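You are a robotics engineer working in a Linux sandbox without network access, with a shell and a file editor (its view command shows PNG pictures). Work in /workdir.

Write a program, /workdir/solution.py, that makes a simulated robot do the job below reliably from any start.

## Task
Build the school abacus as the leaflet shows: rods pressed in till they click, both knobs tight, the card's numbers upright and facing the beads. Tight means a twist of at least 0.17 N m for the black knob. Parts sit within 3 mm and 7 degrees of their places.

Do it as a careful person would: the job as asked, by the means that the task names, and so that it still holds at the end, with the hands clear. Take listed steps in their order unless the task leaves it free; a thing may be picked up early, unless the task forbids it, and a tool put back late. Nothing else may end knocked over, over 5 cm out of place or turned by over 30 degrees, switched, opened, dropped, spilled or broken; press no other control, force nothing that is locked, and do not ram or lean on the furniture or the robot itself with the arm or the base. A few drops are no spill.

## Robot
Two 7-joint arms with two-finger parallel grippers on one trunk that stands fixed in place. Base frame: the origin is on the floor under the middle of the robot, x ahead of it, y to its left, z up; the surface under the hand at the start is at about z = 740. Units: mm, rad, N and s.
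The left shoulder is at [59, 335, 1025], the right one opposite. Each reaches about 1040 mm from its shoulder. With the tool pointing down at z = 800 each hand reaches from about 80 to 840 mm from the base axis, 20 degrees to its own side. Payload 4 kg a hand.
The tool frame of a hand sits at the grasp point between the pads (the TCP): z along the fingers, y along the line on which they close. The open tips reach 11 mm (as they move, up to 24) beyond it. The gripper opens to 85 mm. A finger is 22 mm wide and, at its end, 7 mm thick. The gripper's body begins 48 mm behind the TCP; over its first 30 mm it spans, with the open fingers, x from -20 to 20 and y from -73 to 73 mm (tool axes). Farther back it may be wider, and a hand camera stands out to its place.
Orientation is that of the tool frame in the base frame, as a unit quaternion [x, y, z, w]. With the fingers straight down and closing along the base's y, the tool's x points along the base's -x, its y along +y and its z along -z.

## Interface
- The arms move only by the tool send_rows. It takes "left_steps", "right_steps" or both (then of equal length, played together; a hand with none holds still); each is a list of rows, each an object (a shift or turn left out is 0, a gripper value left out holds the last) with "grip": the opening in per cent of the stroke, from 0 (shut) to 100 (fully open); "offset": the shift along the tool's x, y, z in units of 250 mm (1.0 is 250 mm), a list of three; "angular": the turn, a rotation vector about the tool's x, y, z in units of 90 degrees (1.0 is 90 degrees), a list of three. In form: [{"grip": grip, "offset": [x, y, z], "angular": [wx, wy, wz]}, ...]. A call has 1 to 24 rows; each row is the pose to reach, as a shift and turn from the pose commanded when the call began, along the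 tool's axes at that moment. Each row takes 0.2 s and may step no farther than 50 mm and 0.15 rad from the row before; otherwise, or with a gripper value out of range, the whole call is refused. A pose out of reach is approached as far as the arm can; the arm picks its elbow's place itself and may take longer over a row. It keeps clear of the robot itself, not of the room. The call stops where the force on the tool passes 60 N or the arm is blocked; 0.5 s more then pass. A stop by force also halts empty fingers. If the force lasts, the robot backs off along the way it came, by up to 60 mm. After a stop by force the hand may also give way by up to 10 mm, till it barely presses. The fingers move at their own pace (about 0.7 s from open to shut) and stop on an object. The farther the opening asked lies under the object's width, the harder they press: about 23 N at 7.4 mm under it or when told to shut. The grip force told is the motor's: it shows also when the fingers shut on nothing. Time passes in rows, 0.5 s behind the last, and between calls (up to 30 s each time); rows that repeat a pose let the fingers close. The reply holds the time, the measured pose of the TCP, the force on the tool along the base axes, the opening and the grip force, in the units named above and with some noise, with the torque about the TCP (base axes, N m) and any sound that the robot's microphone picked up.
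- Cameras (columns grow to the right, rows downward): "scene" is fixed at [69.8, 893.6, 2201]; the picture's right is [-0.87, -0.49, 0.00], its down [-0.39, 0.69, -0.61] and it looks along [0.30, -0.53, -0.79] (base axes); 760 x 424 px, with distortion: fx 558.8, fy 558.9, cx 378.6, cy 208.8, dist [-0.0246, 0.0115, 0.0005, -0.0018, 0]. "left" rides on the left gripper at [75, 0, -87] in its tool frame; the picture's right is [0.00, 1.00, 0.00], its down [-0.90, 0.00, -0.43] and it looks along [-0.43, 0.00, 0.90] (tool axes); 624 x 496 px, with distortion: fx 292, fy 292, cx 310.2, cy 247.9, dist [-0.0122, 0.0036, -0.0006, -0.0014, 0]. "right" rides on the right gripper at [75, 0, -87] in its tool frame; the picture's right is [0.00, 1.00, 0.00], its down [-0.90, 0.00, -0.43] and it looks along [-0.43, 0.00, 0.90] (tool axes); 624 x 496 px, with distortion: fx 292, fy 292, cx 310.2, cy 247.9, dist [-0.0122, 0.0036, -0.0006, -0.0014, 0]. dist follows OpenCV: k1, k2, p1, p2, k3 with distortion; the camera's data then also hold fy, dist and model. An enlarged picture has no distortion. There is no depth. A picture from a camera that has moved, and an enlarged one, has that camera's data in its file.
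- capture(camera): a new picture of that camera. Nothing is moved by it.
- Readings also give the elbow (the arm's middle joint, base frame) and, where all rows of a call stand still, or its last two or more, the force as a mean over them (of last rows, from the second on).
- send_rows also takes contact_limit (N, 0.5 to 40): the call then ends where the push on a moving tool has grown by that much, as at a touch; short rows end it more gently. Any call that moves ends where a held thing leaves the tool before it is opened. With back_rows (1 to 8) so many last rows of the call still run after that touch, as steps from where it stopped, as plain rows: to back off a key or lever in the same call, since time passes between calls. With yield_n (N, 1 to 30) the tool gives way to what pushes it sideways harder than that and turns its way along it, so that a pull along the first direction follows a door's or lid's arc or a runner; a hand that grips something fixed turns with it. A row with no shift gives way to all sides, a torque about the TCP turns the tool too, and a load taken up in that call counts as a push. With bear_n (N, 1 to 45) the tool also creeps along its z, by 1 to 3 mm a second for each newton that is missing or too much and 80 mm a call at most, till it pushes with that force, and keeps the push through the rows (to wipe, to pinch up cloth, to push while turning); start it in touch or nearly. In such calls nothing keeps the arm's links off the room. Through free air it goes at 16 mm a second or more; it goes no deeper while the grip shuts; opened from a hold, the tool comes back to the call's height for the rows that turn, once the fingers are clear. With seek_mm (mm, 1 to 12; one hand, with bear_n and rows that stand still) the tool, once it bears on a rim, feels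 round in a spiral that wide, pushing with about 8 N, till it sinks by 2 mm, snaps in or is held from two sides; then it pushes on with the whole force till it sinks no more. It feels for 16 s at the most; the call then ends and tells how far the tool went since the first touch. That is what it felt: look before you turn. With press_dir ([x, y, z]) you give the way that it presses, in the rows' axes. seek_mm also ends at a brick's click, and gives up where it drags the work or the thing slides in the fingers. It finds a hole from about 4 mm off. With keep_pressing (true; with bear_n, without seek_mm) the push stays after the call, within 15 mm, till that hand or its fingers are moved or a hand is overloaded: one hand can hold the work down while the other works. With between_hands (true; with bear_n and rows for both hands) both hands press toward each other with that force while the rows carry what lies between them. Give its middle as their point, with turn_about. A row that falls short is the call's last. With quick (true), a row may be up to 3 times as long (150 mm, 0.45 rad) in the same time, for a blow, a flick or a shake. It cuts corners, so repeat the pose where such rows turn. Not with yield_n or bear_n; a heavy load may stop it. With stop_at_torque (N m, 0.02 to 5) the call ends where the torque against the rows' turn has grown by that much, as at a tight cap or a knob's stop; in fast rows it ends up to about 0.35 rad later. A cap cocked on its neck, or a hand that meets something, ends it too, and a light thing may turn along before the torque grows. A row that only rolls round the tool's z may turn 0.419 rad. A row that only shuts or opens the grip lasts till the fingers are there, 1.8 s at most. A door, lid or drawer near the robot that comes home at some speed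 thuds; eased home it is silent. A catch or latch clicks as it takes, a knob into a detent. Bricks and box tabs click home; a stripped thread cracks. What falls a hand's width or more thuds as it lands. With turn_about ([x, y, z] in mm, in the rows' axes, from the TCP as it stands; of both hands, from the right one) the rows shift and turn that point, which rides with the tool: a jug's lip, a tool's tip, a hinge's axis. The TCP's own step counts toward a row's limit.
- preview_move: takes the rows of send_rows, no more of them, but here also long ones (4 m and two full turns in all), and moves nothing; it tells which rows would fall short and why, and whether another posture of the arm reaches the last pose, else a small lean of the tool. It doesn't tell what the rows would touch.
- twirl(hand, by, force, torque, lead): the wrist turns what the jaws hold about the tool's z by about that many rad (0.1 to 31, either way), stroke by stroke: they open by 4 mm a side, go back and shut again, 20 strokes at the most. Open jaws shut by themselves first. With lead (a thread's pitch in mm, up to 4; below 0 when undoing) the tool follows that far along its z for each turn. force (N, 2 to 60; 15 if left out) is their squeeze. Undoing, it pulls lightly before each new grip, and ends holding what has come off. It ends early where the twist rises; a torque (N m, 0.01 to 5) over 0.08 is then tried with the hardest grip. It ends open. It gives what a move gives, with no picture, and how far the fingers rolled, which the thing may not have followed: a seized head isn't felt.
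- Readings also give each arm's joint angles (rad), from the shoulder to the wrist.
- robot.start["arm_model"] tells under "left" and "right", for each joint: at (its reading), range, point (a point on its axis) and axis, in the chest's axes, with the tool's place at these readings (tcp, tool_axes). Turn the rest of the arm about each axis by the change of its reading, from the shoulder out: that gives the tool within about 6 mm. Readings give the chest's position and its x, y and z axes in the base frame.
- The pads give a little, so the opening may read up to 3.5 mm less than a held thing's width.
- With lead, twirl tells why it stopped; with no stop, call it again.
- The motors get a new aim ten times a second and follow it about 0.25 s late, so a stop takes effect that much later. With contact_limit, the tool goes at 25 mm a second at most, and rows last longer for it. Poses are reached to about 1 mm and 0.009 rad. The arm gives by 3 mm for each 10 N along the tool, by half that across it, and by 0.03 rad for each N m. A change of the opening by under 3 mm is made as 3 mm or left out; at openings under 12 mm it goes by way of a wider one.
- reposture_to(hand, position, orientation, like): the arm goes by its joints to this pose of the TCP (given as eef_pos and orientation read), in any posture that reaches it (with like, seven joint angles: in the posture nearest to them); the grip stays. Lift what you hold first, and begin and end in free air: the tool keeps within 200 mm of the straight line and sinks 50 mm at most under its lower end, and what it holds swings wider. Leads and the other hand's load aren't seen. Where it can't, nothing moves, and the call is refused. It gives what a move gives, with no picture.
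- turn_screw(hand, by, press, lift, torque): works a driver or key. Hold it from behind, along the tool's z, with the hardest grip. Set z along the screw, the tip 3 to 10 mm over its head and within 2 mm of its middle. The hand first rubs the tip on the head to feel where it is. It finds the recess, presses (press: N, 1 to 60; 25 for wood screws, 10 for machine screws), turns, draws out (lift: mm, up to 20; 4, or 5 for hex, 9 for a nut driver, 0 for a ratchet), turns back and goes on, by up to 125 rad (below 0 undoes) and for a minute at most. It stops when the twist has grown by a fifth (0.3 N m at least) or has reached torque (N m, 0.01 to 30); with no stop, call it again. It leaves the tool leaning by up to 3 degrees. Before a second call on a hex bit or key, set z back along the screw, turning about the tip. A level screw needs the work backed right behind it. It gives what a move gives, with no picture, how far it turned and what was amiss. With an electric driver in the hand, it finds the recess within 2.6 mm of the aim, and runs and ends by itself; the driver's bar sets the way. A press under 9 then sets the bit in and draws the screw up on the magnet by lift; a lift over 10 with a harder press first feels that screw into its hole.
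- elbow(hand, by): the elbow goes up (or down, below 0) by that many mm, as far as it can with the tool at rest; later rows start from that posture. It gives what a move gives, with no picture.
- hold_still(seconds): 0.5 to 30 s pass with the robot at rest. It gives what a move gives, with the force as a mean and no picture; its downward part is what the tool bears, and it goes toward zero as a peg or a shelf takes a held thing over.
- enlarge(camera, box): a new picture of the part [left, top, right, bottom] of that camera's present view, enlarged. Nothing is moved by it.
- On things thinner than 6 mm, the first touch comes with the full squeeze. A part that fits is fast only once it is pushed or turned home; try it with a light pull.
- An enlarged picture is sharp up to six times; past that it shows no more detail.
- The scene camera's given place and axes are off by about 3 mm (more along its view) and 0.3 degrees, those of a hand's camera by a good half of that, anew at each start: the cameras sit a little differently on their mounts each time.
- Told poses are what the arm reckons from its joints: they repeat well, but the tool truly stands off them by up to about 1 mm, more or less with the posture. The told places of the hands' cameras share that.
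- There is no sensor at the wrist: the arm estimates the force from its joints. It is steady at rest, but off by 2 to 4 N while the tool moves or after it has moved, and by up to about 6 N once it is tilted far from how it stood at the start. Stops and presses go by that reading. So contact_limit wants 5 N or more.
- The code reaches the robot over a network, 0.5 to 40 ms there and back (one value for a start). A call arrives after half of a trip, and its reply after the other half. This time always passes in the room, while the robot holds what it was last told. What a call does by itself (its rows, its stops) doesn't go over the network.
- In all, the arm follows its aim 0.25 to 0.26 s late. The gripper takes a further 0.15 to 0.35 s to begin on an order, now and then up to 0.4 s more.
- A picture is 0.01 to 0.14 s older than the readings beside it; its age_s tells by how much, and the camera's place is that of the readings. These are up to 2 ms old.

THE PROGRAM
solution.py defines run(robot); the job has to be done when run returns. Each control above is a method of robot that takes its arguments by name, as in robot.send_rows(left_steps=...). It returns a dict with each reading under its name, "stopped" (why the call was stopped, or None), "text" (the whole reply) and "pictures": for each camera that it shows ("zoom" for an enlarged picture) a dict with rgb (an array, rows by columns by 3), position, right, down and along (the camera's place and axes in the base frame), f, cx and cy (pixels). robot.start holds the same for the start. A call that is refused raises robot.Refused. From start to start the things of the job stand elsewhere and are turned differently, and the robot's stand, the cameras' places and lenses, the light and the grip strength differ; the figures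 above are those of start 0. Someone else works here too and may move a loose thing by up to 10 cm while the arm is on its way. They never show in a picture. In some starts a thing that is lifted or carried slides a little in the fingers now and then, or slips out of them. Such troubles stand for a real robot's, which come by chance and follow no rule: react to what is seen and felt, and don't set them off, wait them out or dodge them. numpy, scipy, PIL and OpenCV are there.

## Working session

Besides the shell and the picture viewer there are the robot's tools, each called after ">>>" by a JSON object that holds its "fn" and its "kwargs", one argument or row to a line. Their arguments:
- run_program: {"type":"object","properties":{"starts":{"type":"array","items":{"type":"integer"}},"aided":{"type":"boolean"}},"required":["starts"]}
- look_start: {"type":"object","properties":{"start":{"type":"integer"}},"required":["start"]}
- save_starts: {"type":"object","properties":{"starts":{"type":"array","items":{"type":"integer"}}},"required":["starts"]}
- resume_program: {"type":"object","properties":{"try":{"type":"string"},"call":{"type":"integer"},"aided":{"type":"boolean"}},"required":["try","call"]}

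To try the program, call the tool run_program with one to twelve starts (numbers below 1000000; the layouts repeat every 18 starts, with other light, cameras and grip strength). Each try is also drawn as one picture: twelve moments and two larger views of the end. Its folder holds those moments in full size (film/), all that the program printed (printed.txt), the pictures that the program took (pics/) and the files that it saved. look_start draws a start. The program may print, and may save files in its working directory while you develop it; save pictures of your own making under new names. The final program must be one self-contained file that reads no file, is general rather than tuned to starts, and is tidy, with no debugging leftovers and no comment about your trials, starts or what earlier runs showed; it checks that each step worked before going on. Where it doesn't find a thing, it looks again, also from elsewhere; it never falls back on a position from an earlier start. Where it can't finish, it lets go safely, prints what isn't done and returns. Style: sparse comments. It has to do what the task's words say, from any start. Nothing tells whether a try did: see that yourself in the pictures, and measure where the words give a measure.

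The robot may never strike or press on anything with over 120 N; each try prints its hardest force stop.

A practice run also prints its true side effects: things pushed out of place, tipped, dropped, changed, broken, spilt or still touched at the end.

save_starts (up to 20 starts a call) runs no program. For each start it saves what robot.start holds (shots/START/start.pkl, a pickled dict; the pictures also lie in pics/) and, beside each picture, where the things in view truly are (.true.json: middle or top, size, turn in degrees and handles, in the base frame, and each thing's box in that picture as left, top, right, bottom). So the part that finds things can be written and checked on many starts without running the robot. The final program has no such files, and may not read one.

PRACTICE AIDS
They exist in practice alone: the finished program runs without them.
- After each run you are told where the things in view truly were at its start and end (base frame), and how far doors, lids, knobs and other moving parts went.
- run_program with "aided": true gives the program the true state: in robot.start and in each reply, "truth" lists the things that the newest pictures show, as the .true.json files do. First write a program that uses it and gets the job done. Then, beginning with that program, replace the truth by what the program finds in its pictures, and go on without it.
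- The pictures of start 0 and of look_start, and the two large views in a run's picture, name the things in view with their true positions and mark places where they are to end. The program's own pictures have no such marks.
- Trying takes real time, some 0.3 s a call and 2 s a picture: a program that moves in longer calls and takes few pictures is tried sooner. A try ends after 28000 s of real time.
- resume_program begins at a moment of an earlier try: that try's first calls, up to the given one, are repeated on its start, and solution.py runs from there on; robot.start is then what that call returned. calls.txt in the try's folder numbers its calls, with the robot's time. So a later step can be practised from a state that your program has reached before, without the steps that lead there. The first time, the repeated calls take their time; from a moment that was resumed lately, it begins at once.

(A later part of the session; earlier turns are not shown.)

```bash
cd /workdir; ls; wc -l src/*.py; ls runs | tail -30; cat tr.py; cat trace.py
```

```text
dev.py
dev2.py
devlib.py
ed.py
exp.py
exp_card.py
exp_short.py
exp_slip.py
fake.py
geo.py
mont.py
old
pics
runs
shots
solution.py
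src
start0
t_cal.py
t_card.py
t_cnt.py
t_fit.py
t_hold.py
t_knob.py
t_ov.py
t_sv.py
tl.py
tmp
tr.py
trace.py
  230 src/a_motion.py
  179 src/b_vision.py
  106 src/b_vision2.py
  127 src/b_vision3.py
   65 src/c_room.py
  244 src/d_bench.py
  145 src/e_plan.py
  433 src/f_job.py
 1529 total
014_start4
014_start5
014_start6
014_start7
014_start8
015_start29
015_start31
015_start32
015_start34
016_start18
016_start19
016_start21
016_start23
017_start23
017_start24
017_start25
017_start26
017_start27
017_start28
017_start30
017_start33
018_start18
018_start19
018_start21
018_start23
019_start21
020_start32
020_start36
020_start41
020_start46
import sys,re
d=sys.argv[1]; a=int(sys.argv[2]) if len(sys.argv)>2 else 0; b=int(sys.argv[3]) if len(sys.argv)>3 else 99999
pat=sys.argv[4] if len(sys.argv)>4 else '.'
import glob
f=sorted(glob.glob(f'runs/*{d}*/trace.txt'))[-1]
for l in open(f):
    if not re.match(r'\s*\d+ ',l): continue
    n=int(l.split()[0])
    l=re.sub(r"(left|right) joints allow a turn about the tool's z of: \[.*?\]( \| )?",'',l.rstrip())
    l=re.sub(r"stopped in row \d+ \(\w+ hand\): the force on the tool changed by as much.*",'',l)
    if re.search(r'! send_rows\s*$',l) or not a<=n<=b or not re.search(pat,l): continue
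    print(re.sub(r' +',' ',l)[:330])


# ---- dev tracer
import time as _t, pickle as _pk
_T=open('trace.txt','w'); _LOG=[]; _J=[]; _S=dict(n=0,t=0,pic=None,truth=None,job=None,depth=0)
def _w(*a): print('%4d %5.0f'%(_S['n'],_S['t']),' '*_S['depth'],*a,file=_T,flush=True)
def _loc(p):
    k=_S['job'].kit
    return '(%.1f %.1f %.1f)'%tuple(k.local(np.array(p,float)) if k else p)
def _f(x):
    if isinstance(x,Thing): return '%s%s%s'%(x.kind,_loc(x.p),'' if x.axis is None else ' t%.0f/%.0f'%(math.acos(np.clip(x.axis[2],-1,1))/DEG,math.atan2(x.axis[1],x.axis[0])/DEG))
    if isinstance(x,Pose): return '%s y%.0f l%.0f'%(_loc(x.p),x.yaw/DEG,x.lean/DEG)
    if isinstance(x,Kit): return 'K%s %.2f'%(_loc(x.origin),x.yaw/DEG)
    if isinstance(x,Arm): return x.side[0]
    if isinstance(x,Grasp): return 'G[%s c%.1f %s hold%s gap%s]'%(x.arm.side[0],x.cost,_f(x.pose),np.round(x.hold,1),x.gap)
    if isinstance(x,Plan): return 'P[c%.1f %s above %s sink %s]'%(x.cost,_f(x.grasp),_f(x.above),x.sink and round(x.sink))
    if isinstance(x,(float,np.floating)): return '%.2f'%x
    if isinstance(x,(str,int)) or x is None: return str(x)
    if isinstance(x,tuple): return ' '.join(map(_f,x))
    if isinstance(x,View): return 'pic%s'%x.no
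    return '.'
class _Robot:
    def __init__(s,r): s._r=r; s.start=r.start; s.Refused=r.Refused
    def __getattr__(s,name):
        def call(**k):
            _S['n']+=1
            try: r=getattr(s._r,name)(**k)
            except s.Refused as e: _w('REFUSED',name,e); raise
            _S['t']=r.get('time_s',_S['t'])
            for sd in ('left','right'):
                j=r.get(sd+'_joint angles')
                if j and j!=_S.get(sd):
                    _J.append((_S['n'],sd,j,r[sd+'_eef_pos'],r[sd+'_orientation']))
                    if j[5]<0.25 and (_S.get(sd) or [0]*5+[1])[5]>=0.25: _w('WRIST',sd,np.round(j,2),_loc(r[sd+'_eef_pos']))
                    _S[sd]=j
            extra=[l for l in r['text'].split('\n') if l and not l.startswith(('left_','right_','chest','time_s'))]
            if r.get('pictures'):
                _S['truth']=r.get('truth')
            elif extra and not (len(extra)==1 and 'changed by as much as was asked' in extra[0]): _w('  !',name,' | '.join(extra)[:420])
            return r
        return call
_vi=View.__init__
def _view(s,picture,white,*a):
    _vi(s,picture,white,*a); s.no=_S['n']; s.truth=_S['truth']
    _LOG.append(dict(no=s.no,white=white,eye=a,kit=_S['job'] and _S['job'].kit and tuple(_S['job'].kit),truth=s.truth,
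        picture=dict(picture,rgb=cv2.imencode('.jpg',picture['rgb'],[1,97,cv2.IMWRITE_JPEG_SAMPLING_FACTOR,cv2.IMWRITE_JPEG_SAMPLING_FACTOR_444])[1]),
        arms=_S['job'] and {a.side:(a.p,a.axes,a.gap) for a in _S['job'].arms},notes=[]))
View.__init__=_view
def _note(view,*a):
    for e in _LOG[::-1]:
        if e['no']==view.no: e['notes'].append(a); return
def _plain(x): return [_plain(y) for y in x] if isinstance(x,(tuple,list)) else x if isinstance(x,(np.ndarray,str,float,int,type(None))) else None
def _wrapf(name):
    f=globals()[name]
    def g(*a,**k):
        r=f(*a,**k); views=[v for x in a for v in (x if isinstance(x,list) else [x]) if isinstance(v,View)]
        for v in views: _note(v,name,_plain(a),_plain(r))
        ex=''
        t=r[0] if isinstance(r,tuple) and isinstance(r[0],Thing) else r
        if name=='track': ex='d=%s'%np.round(r[0]-a[1].p,1)
        if isinstance(t,Thing) and views[-1].truth:
            T=[x for x in views[-1].truth if t.kind in x['name']]
            if T: x=min(T,key=lambda x:np.linalg.norm(t.p-x['centre'])); ex+=' err=%s t%s'%(np.round(t.p-x['centre'],1),x['tilt'])
        _w(name,'pic%d'%views[0].no,'->',_f(r),ex); return r
    globals()[name]=g
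def _wrapm(cls,name,post=None,pre=True):
    f=getattr(cls,name)
    def g(s,*a,**k):
        n0=_S['n']
        if pre: _w(name,*map(_f,a))
        _S['depth']+=pre
        try: r=f(s,*a,**k)
        except Exception as e: _w('XX',name,repr(e)); raise
        finally: _S['depth']-=pre
        if post and not (name=='survey_table' and _S['n']==n0): _w(name,'=',post(s,r,*a))
        return r
    setattr(cls,name,g)
for _n in ('fit_thing','track','find_holder','find_rail','find_card','count_beads'): _wrapf(_n)
for _n in ('attempt','take','carry','put_back','survey','untangle','inspect'): _wrapm(Job,_n)
_wrapm(Job,'feel_in',lambda s,r,*a:_loc(s.held.grasp.arm.p))
_wrapm(Job,'feel_height',lambda s,r,*a:_f(r),False)
_wrapm(Job,'orient',lambda s,r,arm,*a:'%s %s %.2f'%(arm.side,s.kit.origin.round(2),s.kit.yaw/DEG),False)
_wrapm(Job,'calibrate',lambda s,r,arm:'%s %s %s %.2f'%(arm.side,arm.eye_shift.round(1),s.kit.origin.round(2),s.kit.yaw/DEG),False)
_wrapm(Job,'survey_table',lambda s,r:' '.join(map(_f,s.loose)),False)
_wrapm(Job,'plan_relay',lambda s,r,*a:_f(r),False)
_wrapm(Arm,'lower',lambda s,r,z,*a:'%s z%.1f (asked %.1f) F%s gap%.1f'%(_loc(s.p),r,z,s.force,s.gap),False)
_wrapm(Arm,'grip',lambda s,r,g:'%s -> %.1f at %s F%s'%(g,s.gap,_loc(s.p),s.force),False)
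_ji=Job.__init__
def _job(s,robot): _ji(s,robot); _S['job']=s
Job.__init__=_job
_run=run
def run(robot):
    t0=_t.time()
    try: _run(_Robot(robot))
    finally:
        _pk.dump(_LOG,open('log.pkl','wb')); _pk.dump(_J,open('joints.pkl','wb')); print('real',round(_t.time()-t0),'sim',_S['t'],'calls',_S['n'])
```

```bash
cd /workdir; cat src/a_motion.py src/b_vision.py
```

```text
import math
from collections import namedtuple
from functools import lru_cache
from itertools import product

import cv2
import numpy as np
from scipy.optimize import least_squares
from scipy.spatial.transform import Rotation

UP = np.array([0.0, 0.0, 1.0])
DEG = math.pi / 180

# Robot
WRIST_BACK, REACH = 309.5, 712.0
STROKE = 85.0
CLEAR_OF_FINGERS = 0.12

# yaw: the bearing of the camera's side of the tool; lean > 0 tips the fingers toward that side.
Pose = namedtuple("Pose", "p yaw lean")


class Trouble(Exception):
    """A step did not come off."""


class Missed(Trouble):
    """The fingers did not find the part."""


class Dropped(Trouble):
    """The part has left the fingers."""


def vec(*values):
    return np.array(values, float)


def unit(v):
    return v / np.linalg.norm(v, axis=-1, keepdims=True)


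def wrap(angle):
    return (angle + math.pi) % math.tau - math.pi


def heading(yaw):
    return vec(math.cos(yaw), math.sin(yaw), 0)


def circle(count):
    angles = np.arange(count) * math.tau / count
    return np.column_stack([np.cos(angles), np.sin(angles), np.zeros(count)])


def tool_axes(yaw, lean):
    ahead = heading(yaw)
    x = math.cos(lean) * ahead + math.sin(lean) * UP
    z = math.sin(lean) * ahead - math.cos(lean) * UP
    return np.column_stack([x, np.cross(z, x), z])


def shifted(pose, shift):
    return pose._replace(p=pose.p + shift)


def holding(p, yaw, lean, hold):
    """The pose at which the point hold of the tool lies at p."""
    return Pose(p - tool_axes(yaw, lean) @ hold, yaw, lean)


def between(first, last, step, turn):
    angle = math.hypot(last.yaw - first.yaw, last.lean - first.lean)
    count = max(1, math.ceil(max(np.linalg.norm(last.p - first.p) / step, angle / turn)))
    return [Pose(*(a + (b - a) * k / count for a, b in zip(first, last))) for k in range(count + 1)]


def tip_reach(gap):
    return float(np.interp(gap, [0, 20, 28, 35, 45, 60, 85], [24, 24, 23.6, 22.8, 21.5, 18.6, 11]))


class Arm:
    """One arm; it keeps track of the commanded pose, from which all rows count."""

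    def __init__(self, robot, side):
        self.robot, self.side = robot, side
        self.sign = 1 if side == "left" else -1
        chest = np.array(robot.start["chest position"])
        self.shoulder = chest + robot.start["arm_model"][side]["point"][1]
        self.heard = ""
        self.kit = None
        self.shunned = []
        self.read(robot.start)
        self.resync()
        picture = robot.start["pictures"][side]
        self.white = white_of(picture)
        self.eye_turn, self.eye_shift = np.eye(3), np.zeros(3)
        self.lens = View(picture, self.white)
        self.eye_at, self.eye_axes = (self.lens.eye - self.p) @ self.axes, self.lens.axes @ self.axes

    def read(self, reply):
        self.reply = reply
        self.p = np.array(reply[self.side + "_eef_pos"], float)
        self.axes = Rotation.from_quat(reply[self.side + "_orientation"]).as_matrix()
        self.force = np.array(reply[self.side + "_contact_force"], float)
        self.gap = reply[self.side + "_finger_gap"]
        self.joints = reply[self.side + "_joint angles"]
        self.fell_short = "out of reach" in reply["text"]
        self.heard += "".join(s for s in reply["text"].splitlines() if s.startswith("heard"))
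        return reply

    def resync(self):
        y, z = self.axes[:, 1], self.axes[:, 2]
        yaw = math.atan2(y[0], -y[1])
        # The last joint tells which way round the wrist is wound.
        wound = self.bearing(self.p) - self.sign * self.joints[6]
        self.aim = Pose(self.p.copy(), wound + wrap(yaw - wound), math.atan2(z @ heading(yaw), -z[2]))
        self.aim_axes = self.axes.copy()
        self.samples = 1

    def bearing(self, p):
        return math.atan2(p[1] - self.shoulder[1], p[0] - self.shoulder[0])

    def strain(self, pose, slack=False):
        """How awkward a pose is for the arm; infinite where it is out of reach."""
        fingers = tool_axes(pose.yaw, pose.lean)[:, 2]
        bearing = self.bearing(pose.p)
        stretch = np.linalg.norm(pose.p - WRIST_BACK * fingers - self.shoulder)
        inward = -self.sign * (pose.yaw - bearing) / DEG
        outward = fingers @ heading(bearing)
        folded = np.interp(stretch, [450, 600, REACH], [0.75, 0.55, 0.25])
        if not (250 < stretch < REACH + 8 * slack and -125 - 10 * slack < inward < 178 + 15 * slack
                and outward > -folded - 0.08 * slack):
            return math.inf
        failures = sum(abs(pose.yaw - other.yaw) + 3 * abs(pose.lean - other.lean) < 0.45
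                       and np.linalg.norm(pose.p - other.p) < 50 for other in self.shunned)
        return (max(0, stretch - 670) / 30 + max(0, abs(inward - 20) - 90) / 40
                + 3 * max(0, -outward - 0.15) + 4 * max(0, outward - 0.55) + 5 * failures)

    def effort(self, pose, lift):
        """The strain of working at a pose and of rising from it."""
        return max(self.strain(pose), self.strain(shifted(pose, lift * UP)))

    def pixels(self, points, pose):
        """Where the points would lie in the picture from a pose, and whether they would all show."""
        sights = ((np.atleast_2d(points) - pose.p) @ tool_axes(pose.yaw, pose.lean) - self.eye_at) @ self.eye_axes.T
        flat = sights[:, :2] / np.maximum(sights[:, 2:], 1.0)
        shown = (np.abs(flat[:, 0]) < 0.95) & (flat[:, 1] > -0.75) & (flat[:, 1] < CLEAR_OF_FINGERS)
        return flat * self.lens.f + self.lens.K[:2, 2], bool(shown.all())

    def look(self, points=None):
        """A picture from the hand, enlarged to the points."""
        if points is None:
            picture = self.robot.capture(camera=self.side)["pictures"][self.side]
        else:
            pixels, _ = self.pixels(points, self.aim)
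            size = vec(self.lens.width, self.lens.height)
            low, high = pixels.min(axis=0), pixels.max(axis=0)
            half = size * np.clip(((high - low) / size).max(), 1 / 6, 1) / 2
            middle = np.clip((low + high) / 2, half, size - half)
            box = [int(round(x)) for x in (*(middle - half), *(middle + half))]
            picture = self.robot.enlarge(camera=self.side, box=box)["pictures"]["zoom"]
        return View(picture, self.white, self.eye_turn, self.eye_shift)

    def row(self, pose, gap=None):
        turn = Rotation.from_matrix(self.aim_axes.T @ tool_axes(pose.yaw, pose.lean)).as_rotvec()
        row = {"offset": (self.aim_axes.T @ (pose.p - self.aim.p) / 250).tolist(),
               "angular": (turn / (90 * DEG)).tolist()}
        if gap is not None:
            row["grip"] = float(np.clip(100 * gap / STROKE, 0, 100))
        return row

    def move(self, *goals, pace=40.0, gap=None, dwell=0, **options):
        """Go through the goals on straight lines; False if the arm was stopped or fell short."""
        path, last = [], self.aim
        for goal in goals:
            path += between(last, goal, pace, 0.125)[1:]
            if goal is not goals[-1]:
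                path.append(goal)
            last = goal
        path += [last] * dwell
        while path:
            part, path, begin = path[:24], path[24:], self.aim
            rows = [self.row(pose, gap) for pose in part]
            reply = self.read(self.robot.send_rows(**{self.side + "_steps": rows}, **options))
            if reply["stopped"] or self.fell_short:
                self.resync()
                return False
            self.aim, self.aim_axes = part[-1], tool_axes(part[-1].yaw, part[-1].lean)
            if np.linalg.norm(self.force) < 5 and np.linalg.norm(self.aim.p - begin.p) > 3:
                self.trim()
        return True

    def trim(self):
        """In free air the measured pose scatters round the commanded one."""
        self.samples = 1 if np.linalg.norm(self.p - self.aim.p) > 2.5 else min(self.samples + 1, 8)
        turn = Rotation.from_matrix(self.axes @ self.aim_axes.T).as_rotvec()
        self.aim = shifted(self.aim, (self.p - self.aim.p) / self.samples)
        self.aim_axes = Rotation.from_rotvec(turn / self.samples).as_matrix() @ self.aim_axes

    def grip(self, gap):
        rows = [{"grip": float(np.clip(100 * gap / STROKE, 0, 100))}]
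        self.read(self.robot.send_rows(**{self.side + "_steps": rows}))

    def rise(self, by, **options):
        return self.move(shifted(self.aim, by * UP), **options)

    def lower(self, z, pace=2.0):
        """Sink gently to the height z or till a touch that repeats; the height reached."""
        for _ in range(12):
            before = self.p[2]
            if self.move(shifted(self.aim, (z - self.aim.p[2]) * UP), pace=pace, contact_limit=6) \
                    or before - self.p[2] < 1.0 or "left the tool" in self.reply["text"]:
                break
            pace = 1.2
        return self.p[2]

    def twirl(self, by, **options):
        """Turn a knob on its thread; True if the twist stopped it."""
        reply = self.read(self.robot.twirl(hand=self.side, by=by, lead=math.copysign(PITCH, by), **options))
        self.resync()
        return "twist at the wrist rose" in reply["text"]

    def reposture(self, p):
        """By the joints to p, with the elbow up and the wrist unwound."""
        bearing = self.bearing(p)
        orientation = Rotation.from_matrix(tool_axes(bearing, 0.0)).as_quat()
        self.read(self.robot.reposture_to(hand=self.side, position=p.tolist(), orientation=orientation.tolist(),
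                                          like=[-self.sign * bearing, 0.4, 0, 1.5, 0, 1.2, 0]))
        self.resync()


# The kit, in its own frame: origin in the middle of the row of holes on the base's top,
# u toward the card's slot, v toward the red rod, w up.
BASE_TOP = 774.0
TRAY_W, TABLE_W = -22.0, -34.0
COLUMNS = {"red": 72.0, "yellow": 24.0, "green": -24.0, "blue": -72.0}
BEADS = {"red": 3, "yellow": 2, "green": 4, "blue": 2}
TRAY = (-132, 148), (-380, 380)
POSTS, POST_W, STUD_W, ROD_W = (-118.0, 118.0), 71.0, 91.0, 78.0
HOLDER, HOLDER_HOLES = (-86.2, -270.4, 4.0), (-70.0, -23.33, 23.33, 70.0)
RAIL_REST, RAIL_HOLES = (-92.0, 0.0, -4.0), (-118.0, -72.0, -24.0, 24.0, 72.0, 118.0)
SLOT_U, SLOT_W = 35.5, -14.0
CARD_REST, CARD_PITCH, FIELDS_W = (88.7, -270.0, TRAY_W), 47.5, 112.7
RAIL_W, KNOB_W, PITCH = 81.0, 99.0, 1.0
FLOORS = (TABLE_W, TRAY_W, -10.0, -4.0, 0.0, 4.0)
PEGS = [(u, v) for u in (-95, -25, 45, 115) for v in (205, 268, 331)] + [(-13, -228), (-13, -306)]
LABEL_U, LABEL_W, LABEL_AREA = -22.85, 0.4, 310.0
TINT = {"red": 0.1, "yellow": 0.14, "green": 0.08, "blue": 0.08}
HUE_LEVEL = {"red": 0.46, "yellow": 0.56, "green": 0.2, "blue": 0.2}


# A round part: radius and height of its corners and their rounding; radius and height of a ring on its face.
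Shape = namedtuple("Shape", "corners rounding ring width")
KNOB = Shape(((12.3, 5.2), (9.0, 9.0)), 0.0, (9.0, 8.7), 25.0)
BEAD = Shape(((9.3, 2.5),), 4.5, (5.3, 6.9), 28.0)
LEVEL = math.cos(13 * DEG)

# axis: the way that its top faces; None until it has been seen from close by.
Thing = namedtuple("Thing", "kind p axis")


class Kit(namedtuple("Kit", "origin yaw")):
    @property
    def axes(self):
        return np.column_stack([heading(self.yaw), heading(self.yaw + 90 * DEG), UP])

    def at(self, *local):
        return self.origin + np.array(local[0] if len(local) == 1 else local, float) @ self.axes.T

    def local(self, p):
        return (p - self.origin) @ self.axes


class View:
    """A picture with its camera's geometry; white is the colour that the table has in this camera."""

    def __init__(self, picture, white, turn=np.eye(3), shift=np.zeros(3)):
        self.picture = picture
        told = np.array([picture["right"], picture["down"], picture["along"]], float)
        self.told = Rotation.from_matrix(told).as_matrix()
        self.axes = turn @ self.told
        self.eye = np.array(picture["position"]) + shift @ self.told
        self.f = picture["f"]
        self.K = np.array([[self.f, 0, picture["cx"]], [0, picture.get("fy", self.f), picture["cy"]], [0, 0, 1]])
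        self.dist = np.array(picture.get("dist", np.zeros(5)), float)
        self.rgb = cv2.GaussianBlur((picture["rgb"] / white).astype(np.float32), (0, 0), 0.8)
        self.grey = self.rgb.mean(axis=2)
        self.height, self.width = self.grey.shape

    def project(self, points):
        points = np.asarray(points, float)
        c = (points - self.eye) @ self.axes.T
        x, y = np.moveaxis(c[..., :2] / np.maximum(c[..., 2:], 1.0), -1, 0)
        k1, k2, p1, p2, k3 = self.dist
        r2 = np.minimum(x * x + y * y, 3.0)
        scale = 1 + r2 * (k1 + r2 * (k2 + r2 * k3))
        x, y = (x * scale + 2 * p1 * x * y + p2 * (r2 + 2 * x * x),
                y * scale + p1 * (r2 + 2 * y * y) + 2 * p2 * x * y)
        return np.stack([self.K[0, 0] * x + self.K[0, 2], self.K[1, 1] * y + self.K[1, 2]], axis=-1)

    def sights(self, pixels):
        flat = cv2.undistortPoints(np.asarray(pixels, float).reshape(-1, 1, 2), self.K, self.dist)[:, 0]
        return unit(np.column_stack([flat, np.ones(len(flat))])).reshape(np.shape(pixels)[:-1] + (3,))

    def rays(self, pixels):
        return self.sights(pixels) @ self.axes

    def on_level(self, pixels, z):
        rays = self.rays(pixels)
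        return self.eye + rays * (z - self.eye[2]) / np.minimum(rays[..., 2:], -0.02)

    def shows(self, points, margin=2):
        x, y = np.moveaxis(self.project(points), -1, 0)
        return (x > margin) & (x < self.width - 1 - margin) & (y > margin) & (y < self.height - 1 - margin)

    def sample(self, image, points):
        pixels = self.project(points).astype(np.float32)
        rows = pixels.reshape(-1, pixels.shape[-2], 2)
        values = cv2.remap(image, rows[..., 0], rows[..., 1], cv2.INTER_LINEAR, borderMode=cv2.BORDER_REPLICATE)
        return values.reshape(pixels.shape[:-1] + image.shape[2:])

    def hue(self, colour):
        """Positive where the picture has one of the kit's four colours."""
        r, g, b = np.moveaxis(self.rgb, 2, 0)
        if colour == "red":
            share = (r - np.maximum(g, b)) / (r + 0.04)
        elif colour == "yellow":
            share = np.minimum((np.minimum(r, g) - b) / (g + 0.04), 0.56 + 2 * (g - 0.62 * r) / (r + 0.04))
            share = np.minimum(share, 0.56 + 2 * (r - 0.9 * g) / (g + 0.04))
        elif colour == "green":
            share = (g - np.maximum(r, b)) / (g + 0.06)
        else:
            share = (b - np.maximum(r, g)) / (b + 0.06)
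        return share - HUE_LEVEL[colour]


def white_of(picture):
    """The colour of the table: the brighter part of what lies in front of the hand."""
    rgb = cv2.blur(picture["rgb"], (5, 5))[:285:3, ::3].reshape(-1, 3).astype(float) + 1
    cast = np.median(rgb / rgb.mean(axis=1, keepdims=True), axis=0)
    level = (rgb / cast).min(axis=1)
    bright = level > np.percentile(level, 85)
    return np.median(rgb[bright], axis=0)


def disc(radius):
    return cv2.getStructuringElement(cv2.MORPH_ELLIPSE, (2 * radius + 1,) * 2)


def blobs(mask, least=12):
    contours, _ = cv2.findContours(mask.astype(np.uint8), cv2.RETR_EXTERNAL, cv2.CHAIN_APPROX_NONE)
    return [c[:, 0].astype(float) for c in contours if cv2.contourArea(c) >= least]


def patches(view, colour, z):
    """Middle, area and convexity of each patch of that colour, as if it lay on the level z."""
    found = []
    for contour in blobs(view.hue(colour) > 0):
        if contour.min() < 1 or (contour.max(axis=0) > vec(view.width, view.height) - 2).any():
            continue
        middle = contour.mean(axis=0)
        outline = view.on_level(contour + 0.5 * unit(contour - middle + 1e-6), z)[:, :2].astype(np.float32)
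        m = cv2.moments(outline)
        if m["m00"] > 1:
            hull = cv2.contourArea(cv2.convexHull(outline))
            found.append((vec(m["m10"] / m["m00"], m["m01"] / m["m00"], z), m["m00"], m["m00"] / hull))
    return found


def find_kit(view):
    """The kit's rough place, from the four colour labels on the base."""
    seen = {c: [p for p, area, _ in patches(view, c, BASE_TOP) if 0.4 < area / LABEL_AREA < 1.5] for c in COLUMNS}
    best, best_error = None, 12.0
    for first, last in (("red", "blue"), ("red", "green"), ("yellow", "blue")):
        for a in seen[first]:
            for b in seen[last]:
                yaw = math.atan2(b[0] - a[0], a[1] - b[1])
                kit = Kit(np.zeros(3), yaw)
                kit = Kit((a + b) / 2 - kit.at(LABEL_U, (COLUMNS[first] + COLUMNS[last]) / 2, 0), yaw)
                error = sum(min([8.0] + [np.linalg.norm(p - kit.at(LABEL_U, v, 0)) for p in seen[c]])
                            for c, v in COLUMNS.items())
                if error < best_error and abs(yaw) < 60 * DEG:
                    best, best_error = kit, error
    return best


def spot_things(view, kit):
    """Kind and rough middle of each bead and knob in a wide picture."""
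    grid = kit.at(np.stack(np.meshgrid(np.arange(-240, 260, 2), np.arange(-640, 640, 2), [TRAY_W + 2],
                                       indexing="ij"), axis=-1)[:, :, 0])
    sights = (grid - view.eye) @ view.axes.T
    shown = view.shows(grid) & (sights[..., 1] < CLEAR_OF_FINGERS * sights[..., 2])
    bright = np.where(shown, view.sample(view.rgb.max(axis=2), grid), 0).astype(np.float32)
    near, far = (cv2.morphologyEx(bright, cv2.MORPH_CLOSE, disc(radius)) for radius in (3, 11))
    masks = {colour: view.sample(view.hue(colour), grid) > 0 for colour in COLUMNS}
    masks["knob"] = (near < 0.58 * far) & (near < 0.5) & (view.sample(np.ptp(view.rgb, axis=2), grid) < 0.06)
    whole = cv2.erode(shown.astype(np.uint8), disc(6))
    found = []
    for kind, mask in masks.items():
        mask = cv2.morphologyEx((mask & shown).astype(np.uint8), cv2.MORPH_CLOSE, disc(3))
        depth = 2 * cv2.distanceTransform(mask, cv2.DIST_L2, 5)
        smooth = cv2.GaussianBlur(depth, (0, 0), 1.5)
        while smooth.max() > 5:
            cell = np.unravel_index(smooth.argmax(), smooth.shape)
            if depth[cell] < 21 and whole[cell]:
                found.append(Thing(kind, grid[cell], None))
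            cv2.circle(smooth, (int(cell[1]), int(cell[0])), 10, 0, -1)
    return found
```

```bash
cd /workdir; cat src/b_vision2.py src/b_vision3.py src/c_room.py
```

```text
def shape_of(kind):
    return KNOB if kind == "knob" else BEAD


def alike(thing, other, within):
    return thing.kind == other.kind and np.linalg.norm((thing.p - other.p)[:2]) < within


def extent(kind, along):
    """How far a part reaches from its middle in a direction; along is that direction's share along its axis."""
    shape, along = shape_of(kind), np.minimum(np.abs(along), 1.0)
    return np.max([r * np.sqrt(1 - along ** 2) + h * along for r, h in shape.corners], axis=0) + shape.rounding


def square_to(direction):
    return np.linalg.svd(direction[None])[2][1:]


def nearest_blob(view, kind, near):
    """Where the line of sight to the part that shows nearest to a point meets that point's level."""
    plane = square_to(near - view.eye)
    steps = np.arange(-40, 40, 0.5)
    grid = near + steps[:, None, None] * plane[0] + steps[:, None] * plane[1]
    if kind == "knob":
        grey = view.sample(view.grey, grid)
        mask = (grey < 0.6 * np.percentile(grey, 60)) & (view.sample(np.ptp(view.rgb, axis=2), grid) < 0.09)
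    else:
        mask = view.sample(view.hue(kind), grid) > 0
    cover = cv2.filter2D((mask & view.shows(grid)).astype(np.float32), -1, disc(26) / disc(26).sum())
    cell = np.unravel_index((cover - np.linalg.norm(grid - near, axis=2) / 120).argmax(), cover.shape)
    return view.on_level(view.project(grid[cell]), near[2]) if cover[cell] > 0.3 else None


def edge_images(view, kind):
    """One image that rises across the part's outline, and one that shows the ring on its face."""
    shade = np.log(view.grey + 0.15)
    if kind == "knob":
        return shade, shade
    # A bead's glossy rim mirrors the table and keeps only a faint tint.
    tint = cv2.blur(view.hue(kind), (3, 3)) + HUE_LEVEL[kind]
    return -0.5 * np.clip(tint / (2 * TINT[kind]), 0, 1), shade


def match(view, images, kind, p, axis, blur):
    """For each guess of a part's middle and axis: how well its outline and its ring lie on edges."""
    shape = shape_of(kind)
    plane = square_to(p.mean(axis=0) - view.eye)
    normal = circle(32)[:, :2] @ plane
    along = axis @ normal.T
    across = unit(normal - along[..., None] * axis[:, None] + 1e-9)
    corners = np.array(shape.corners)
    corner = corners[(np.stack([np.sqrt(np.abs(1 - along ** 2)), np.abs(along)], axis=-1) @ corners.T).argmax(axis=-1)]
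    rim = (p[:, None] + corner[..., :1] * across + shape.rounding * normal
           + corner[..., 1:] * np.sign(along)[..., None] * axis[:, None])
    rise = view.sample(images[0], rim + blur * normal) - view.sample(images[0], rim - blur * normal)
    radius, height = shape.ring
    face = p + height * np.sign((axis * (view.eye - p)).sum(axis=1, keepdims=True)) * axis
    first = unit(np.cross(axis, plane[0] + 0.01 * plane[1]))
    spokes = circle(24)[:, :2] @ np.stack([first, np.cross(axis, first)], axis=1)
    outer, inner = (view.sample(images[1], face[:, None] + (radius + way) * spokes) for way in (blur, -blur))
    ring = np.minimum(np.abs(outer - inner), 0.25).mean(axis=1)
    return np.clip(rise, -0.2, 0.5).mean(axis=1) + (1.0 if kind == "knob" else 0.6) * ring


def bore_shade(view, p, axis):
    """How dark a knob's face is in the middle against the ring round it; 1 if the face is turned away."""
    if axis @ unit(view.eye - p) < 0.3:
        return 1.0
    plane = square_to(axis)
    face = p + 9 * axis + np.concatenate([[[0, 0]], 1.2 * circle(6)[:, :2]])[:, None] @ plane
    middle = view.sample(view.grey, face + 1.2 * circle(12)[:, :2] @ plane).mean(axis=1)
    ring = np.median(view.sample(view.grey, face + 6 * circle(24)[:, :2] @ plane), axis=1)
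    return float(((middle + 0.01) / (ring + 0.01)).min())


def fit_thing(kind, views, near, relief):
    """A bead or knob at rest near a point, from views of several sides; None unless its shape fits."""
    middles = [nearest_blob(view, kind, near) for view in views]
    if any(middle is None for middle in middles):
        return None
    begin = np.mean(middles, axis=0)
    floors = relief.floors(begin) or [relief.kit.origin[2] + TRAY_W]
    images = [edge_images(view, kind) for view in views]
    rng, fits = np.random.default_rng(0), []
    for floor, axis in product(floors, [UP, UP, *unit(circle(6) + UP), *circle(8)[:4]]):
        best, spread = np.tile(np.concatenate([begin[:2], [0], axis]), (15, 1)), vec(2.5, 2.5, 0.6, 0.25, 0.25, 0.25)
        for blur in (2.0, 1.5, 1.1, 0.8, 0.6, 0.5, 0.5, 0.5):
            x = np.concatenate([best, best.repeat(9, axis=0) + spread * rng.standard_normal((135, 6))])
            axes = unit(x[:, 3:])
            p = np.column_stack([x[:, :2], floor + extent(kind, axes[:, 2]) + x[:, 2]])
            score = np.mean([match(*seen, kind, p, axes, blur) for seen in zip(views, images)], axis=0)
            order = np.argsort(0.008 * x[:, 2] ** 2 - score)
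            best, spread = x[order[:15]], 0.7 * spread
        fits.append((score[order[0]] - 0.008 * best[0, 2] ** 2, p[order[0]], axes[order[0]], floor))
    score, p, axis, floor = max(fits, key=lambda fit: fit[0] + 0.02 * (abs(fit[2][2]) > LEVEL))
    if score < 0.2:
        return None
    axis = axis * np.sign(axis[2])
    if kind == "knob":
        above, below = (min(bore_shade(view, p, way) for view in views) for way in (axis, -axis))
        axis = -axis if above < min(below, 0.55) else axis
    if abs(axis[2]) > LEVEL:
        p, axis = vec(p[0], p[1], floor + extent(kind, 1.0)), UP * np.sign(axis[2])
    return Thing(kind, p, axis)


def ring_marks(radius, count=24):
    """Points of a level outline about the origin, and their outward normals."""
    return radius * circle(count), circle(count)


def box_marks(deep, wide, count=8):
    shares = np.linspace(-0.75, 0.75, count)
    points = [(side * deep / 2, s * wide / 2, 0) for side in (-1, 1) for s in shares]
    points += [(s * deep / 2, side * wide / 2, 0) for side in (-1, 1) for s in shares]
    return np.array(points), np.repeat([(-1.0, 0, 0), (1, 0, 0), (0, -1, 0), (0, 1, 0)], count, axis=0)


def settle(view, image, place, marks, span):
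    """Shift a level outline by up to span till the image rises most across it; its middle and the median rise."""
    points, normals = (part @ place.axes.T for part in marks)
    middle, step = place.origin, max(span / 6, 0.3)
    grid = np.array([(a, b, 0) for a in range(-6, 7) for b in range(-6, 7)], float)
    while step > 0.03:
        guesses = middle + step * grid
        reach = max(0.45, step) * normals
        rise = (view.sample(image, guesses[:, None] + points + reach)
                - view.sample(image, guesses[:, None] + points - reach))
        best = np.tanh(2 * rise).mean(axis=1).argmax()
        middle, step = guesses[best], step / 3
    whole = view.shows(middle + points, 3).all()
    return middle, float(np.percentile(rise[best], 25)) if whole else 0.0


def row_place(found, yaw):
    """The frame in which points that were found lie at their places along its v; yaw is kept if one is alone."""
    along, points = (np.array(part) for part in zip(*found))
    if len(found) > 1:
        way = (along - along.mean()) @ (points - points.mean(axis=0))
        yaw = math.atan2(-way[0], way[1])
    return Kit(points.mean(axis=0) - along.mean() * heading(yaw + 90 * DEG), yaw)


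def find_labels(view, kit, span=5.0):
    """The place along the base and the middle of each label that shows whole."""
    found = []
    for colour, v in COLUMNS.items():
        image = -np.clip(view.hue(colour), -0.25, 0.25)
        middle, quality = settle(view, image, Kit(kit.at(LABEL_U, v, LABEL_W), kit.yaw), box_marks(12, 26), span)
        if quality > 0.12:
            found.append((v, middle))
    return found


def fit_eye(views, kit):
    """How the camera truly sits on its mount, from views of the labels from several sides."""
    sights = [[(vec(LABEL_U, v, LABEL_W), unit(view.axes @ (p - view.eye))) for v, p in find_labels(view, kit)]
              for view in views]
    if sum(len(s) >= 2 for s in sights) < 3:
        return None

    def misfit(x):
        turn = Rotation.from_rotvec(x[:3]).as_matrix()
        place = Kit(vec(x[6], x[7], BASE_TOP + x[8]), x[9])
        errors = [x[:3] / (0.15 * DEG), x[3:6] / (1.5, 1.5, 2.5), x[8:9] / 0.6, x[10:] / 0.2]
        for k, view in enumerate(views):
            eye = view.picture["position"] + x[3:6] @ view.told + x[10 + 3 * k:13 + 3 * k]
            errors += [np.cross(turn @ view.told @ (place.at(label) - eye), sight) / 0.08 for label, sight in sights[k]]
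        return np.concatenate(errors)

    guess = np.concatenate([np.zeros(6), kit.origin[:2], [0, kit.yaw], np.zeros(3 * len(views))])
    x = least_squares(misfit, guess, loss="soft_l1", f_scale=2.0, x_scale="jac").x
    return Rotation.from_rotvec(x[:3]).as_matrix(), x[3:6], Kit(vec(x[6], x[7], BASE_TOP + x[8]), x[9])


def find_card(view, near):
    """The middle and the turn of the row of number fields on the card, which is about at near."""
    places, rays = (1.5 - np.arange(4)) * CARD_PITCH, []
    v, w = np.meshgrid(np.arange(-36, 36, 0.25), np.arange(-40, 40, 0.25))
    for colour, place in zip(COLUMNS, places):
        grid = near.at(np.stack([0 * v, v + place, w], axis=-1))
        mask = (view.sample(view.hue(colour), grid) > 0) & view.shows(grid)
        mask = cv2.morphologyEx(mask.astype(np.uint8), cv2.MORPH_CLOSE, disc(8))
        hulls = [cv2.convexHull(c.astype(np.float32)) for c in blobs(mask, 4000)]
        fields = [cv2.moments(h) for h in hulls if 34 * 4 < np.ptp(h[:, 0, 0]) < 52 * 4]
        if not fields:
            return None
        m = max(fields, key=lambda m: m["m01"] / m["m00"])
        rays.append(unit(near.at(0, place - 36 + m["m10"] / m["m00"] / 4, m["m01"] / m["m00"] / 4 - 40) - view.eye))

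    def misfit(x):
        return np.cross(Kit(x[:3], x[3]).at(np.outer(places, (0, 1, 0))) - view.eye, rays).ravel()

    fit = least_squares(misfit, [*near.origin, near.yaw])
    return Kit(fit.x[:3], fit.x[3]) if np.abs(fit.fun).max() < 1.5 else None


def track(view, thing):
    """Shift a part on its level till it fits the picture; its middle and its score."""
    images, rng = edge_images(view, thing.kind), np.random.default_rng(0)
    best, spread = np.tile(thing.p, (15, 1)), vec(2, 2, 0)
    for blur in (2.0, 1.5, 1.1, 0.8, 0.6, 0.5, 0.5, 0.5):
        p = np.concatenate([best, best.repeat(19, axis=0) + spread * rng.standard_normal((285, 3))])
        score = match(view, images, thing.kind, p, np.tile(thing.axis, (len(p), 1)), blur)
        best, spread = p[np.argsort(-score)[:15]], 0.6 * spread
    return best[0], float(score.max())


def count_beads(view, kit, colour):
    """How many beads sit on a rod: the far side of each one's top shows over those under it."""
    foot, hue = kit.at(0, COLUMNS[colour], 0), view.hue(colour)
    away = math.atan2(*(foot - view.eye)[1::-1])
    ring = np.array([radius * heading(away + side * turn * DEG)
                     for radius in (7, 8.5, 10) for side in (-1, 1) for turn in (35, 45, 55)])
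    shares = [(view.sample(hue, foot + 14 * (k + 1) * UP + ring) > 0).mean() for k in range(BEADS[colour])]
    return next((k for k, share in enumerate(shares) if share < 0.4), len(shares))


def find_holder(view, kit):
    r, _, b = np.moveaxis(view.rgb, 2, 0)
    bare = -2 * np.clip((r - b) / (r + 0.1), 0, 0.3)
    middle, quality = settle(view, bare, Kit(kit.at(HOLDER), kit.yaw), box_marks(31, 170, 14), 6.0)
    return Kit(middle, kit.yaw) if quality > 0.15 else None


def find_rail(view, near):
    """The middle of the rail's top and its turn, from its holes."""
    shade = np.log(view.grey + 0.15)
    holes = [(v, *settle(view, shade, Kit(near.at(0, v, 0), near.yaw), ring_marks(4.1), 6.0)) for v in RAIL_HOLES]
    found = [(v, p) for v, p, quality in holes if quality > 0.2]
    return row_place(found, near.yaw) if len(found) >= 4 else None


def box_points(x, y, z, step):
    grid = np.stack(np.meshgrid(*(np.linspace(a, b, math.ceil((b - a) / step) + 1) for a, b in (x, y, z))), axis=-1)
    grid = grid.reshape(-1, 3)
    return grid[((grid == grid.min(axis=0)) | (grid == grid.max(axis=0))).any(axis=1)]


@lru_cache(maxsize=None)
def hand_points(*gaps):
    """The hand's skin in the tool's frame, with the fingers at each of these openings."""
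    half = [box_points((-21, 21), (0, 48), (-100, -47), 7),
            box_points((-12, 12), (48, 72), (-100, -62), 7),
            box_points((-56, -30), (0, 21), (-126, -79), 7),
            box_points((30, 104), (0, 24), (-168, -81), 7)]
    ring = np.linspace(-90, 90, 21) * DEG
    half += [np.column_stack([46 * np.sin(ring), 46 * np.cos(ring), np.full(21, z)]) for z in range(-250, -90, 15)]
    for gap in gaps:
        inner, tip = gap / 2, tip_reach(gap)
        half += [box_points((-11, 11), (inner, inner + 7.5), (tip - 8, tip), 3),
                 box_points((-11, 11), (inner, inner + 13.5), (tip - 42, tip - 6.5), 4),
                 box_points((-14, 14), (inner + 6, inner + 33), (tip - 60, tip - 41), 5),
                 box_points((-20, 20), (inner, inner + 22), (-50, tip - 58), 5)]
        half += [box_points((-9, 9), (y - 8, y), (z - 4, z), 5)
                 for y, z in np.linspace((inner + 33, tip - 44), (70, -62), 8)]
    half = np.concatenate(half)
    return np.concatenate([half, half * (1, -1, 1)])


class Relief:
    """The height of everything on the table, on a millimetre grid in the kit's frame."""
    LOW, SIZE = vec(-320, -700), (760, 1400)

    def __init__(self, kit, blocks, discs, open_to):
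        self.kit, self.grown = kit, {}
        # Behind the tray stands the leaflet, leaning back.
        behind = np.clip(np.arange(self.SIZE[0]) + self.LOW[0] - open_to, 0, 130)
        self.top = np.repeat((TABLE_W + 2.1 * behind)[:, None], self.SIZE[1], axis=1).astype(np.float32)
        shapes = [(np.array(list(product(u, v)))[[0, 1, 3, 2]], w) for u, v, w in blocks]
        shapes += [(vec(u, v) + radius * circle(16)[:, :2], w) for u, v, radius, w in discs]
        for outline, w in sorted(shapes, key=lambda shape: shape[1]):
            cv2.fillConvexPoly(self.top, np.round((outline - self.LOW)[:, ::-1]).astype(np.int32), float(w))

    def height(self, points, margin=0):
        if margin not in self.grown:
            self.grown[margin] = cv2.dilate(self.top, disc(margin))
        cells = np.round(self.kit.local(points)[..., :2] - self.LOW).astype(int)
        cells = np.clip(cells, 0, np.array(self.SIZE) - 1)
        return self.kit.origin[2] + self.grown[margin][cells[..., 0], cells[..., 1]]

    def floors(self, p):
        """The heights on which a part near p may lie."""
        around = self.height(p + 7 * circle(12)) - self.kit.origin[2]
        return [self.kit.origin[2] + w for w in FLOORS if (np.abs(around - w) < 0.01).any()]

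    def room(self, pose, skin, margin):
        """How far the hand could sink from a pose, keeping that margin at its sides."""
        points = pose.p + skin @ tool_axes(pose.yaw, pose.lean).T
        return float((points[:, 2] - self.height(points, margin)).min())

    def sees(self, eye, points):
        """The share of the points that nothing hides."""
        steps = np.arange(4.0, 200.0, 2.0)[:, None, None]
        lines = points + steps * unit(eye - points)
        return float((lines[..., 2] > self.height(lines, 1)).all(axis=0).mean())
```

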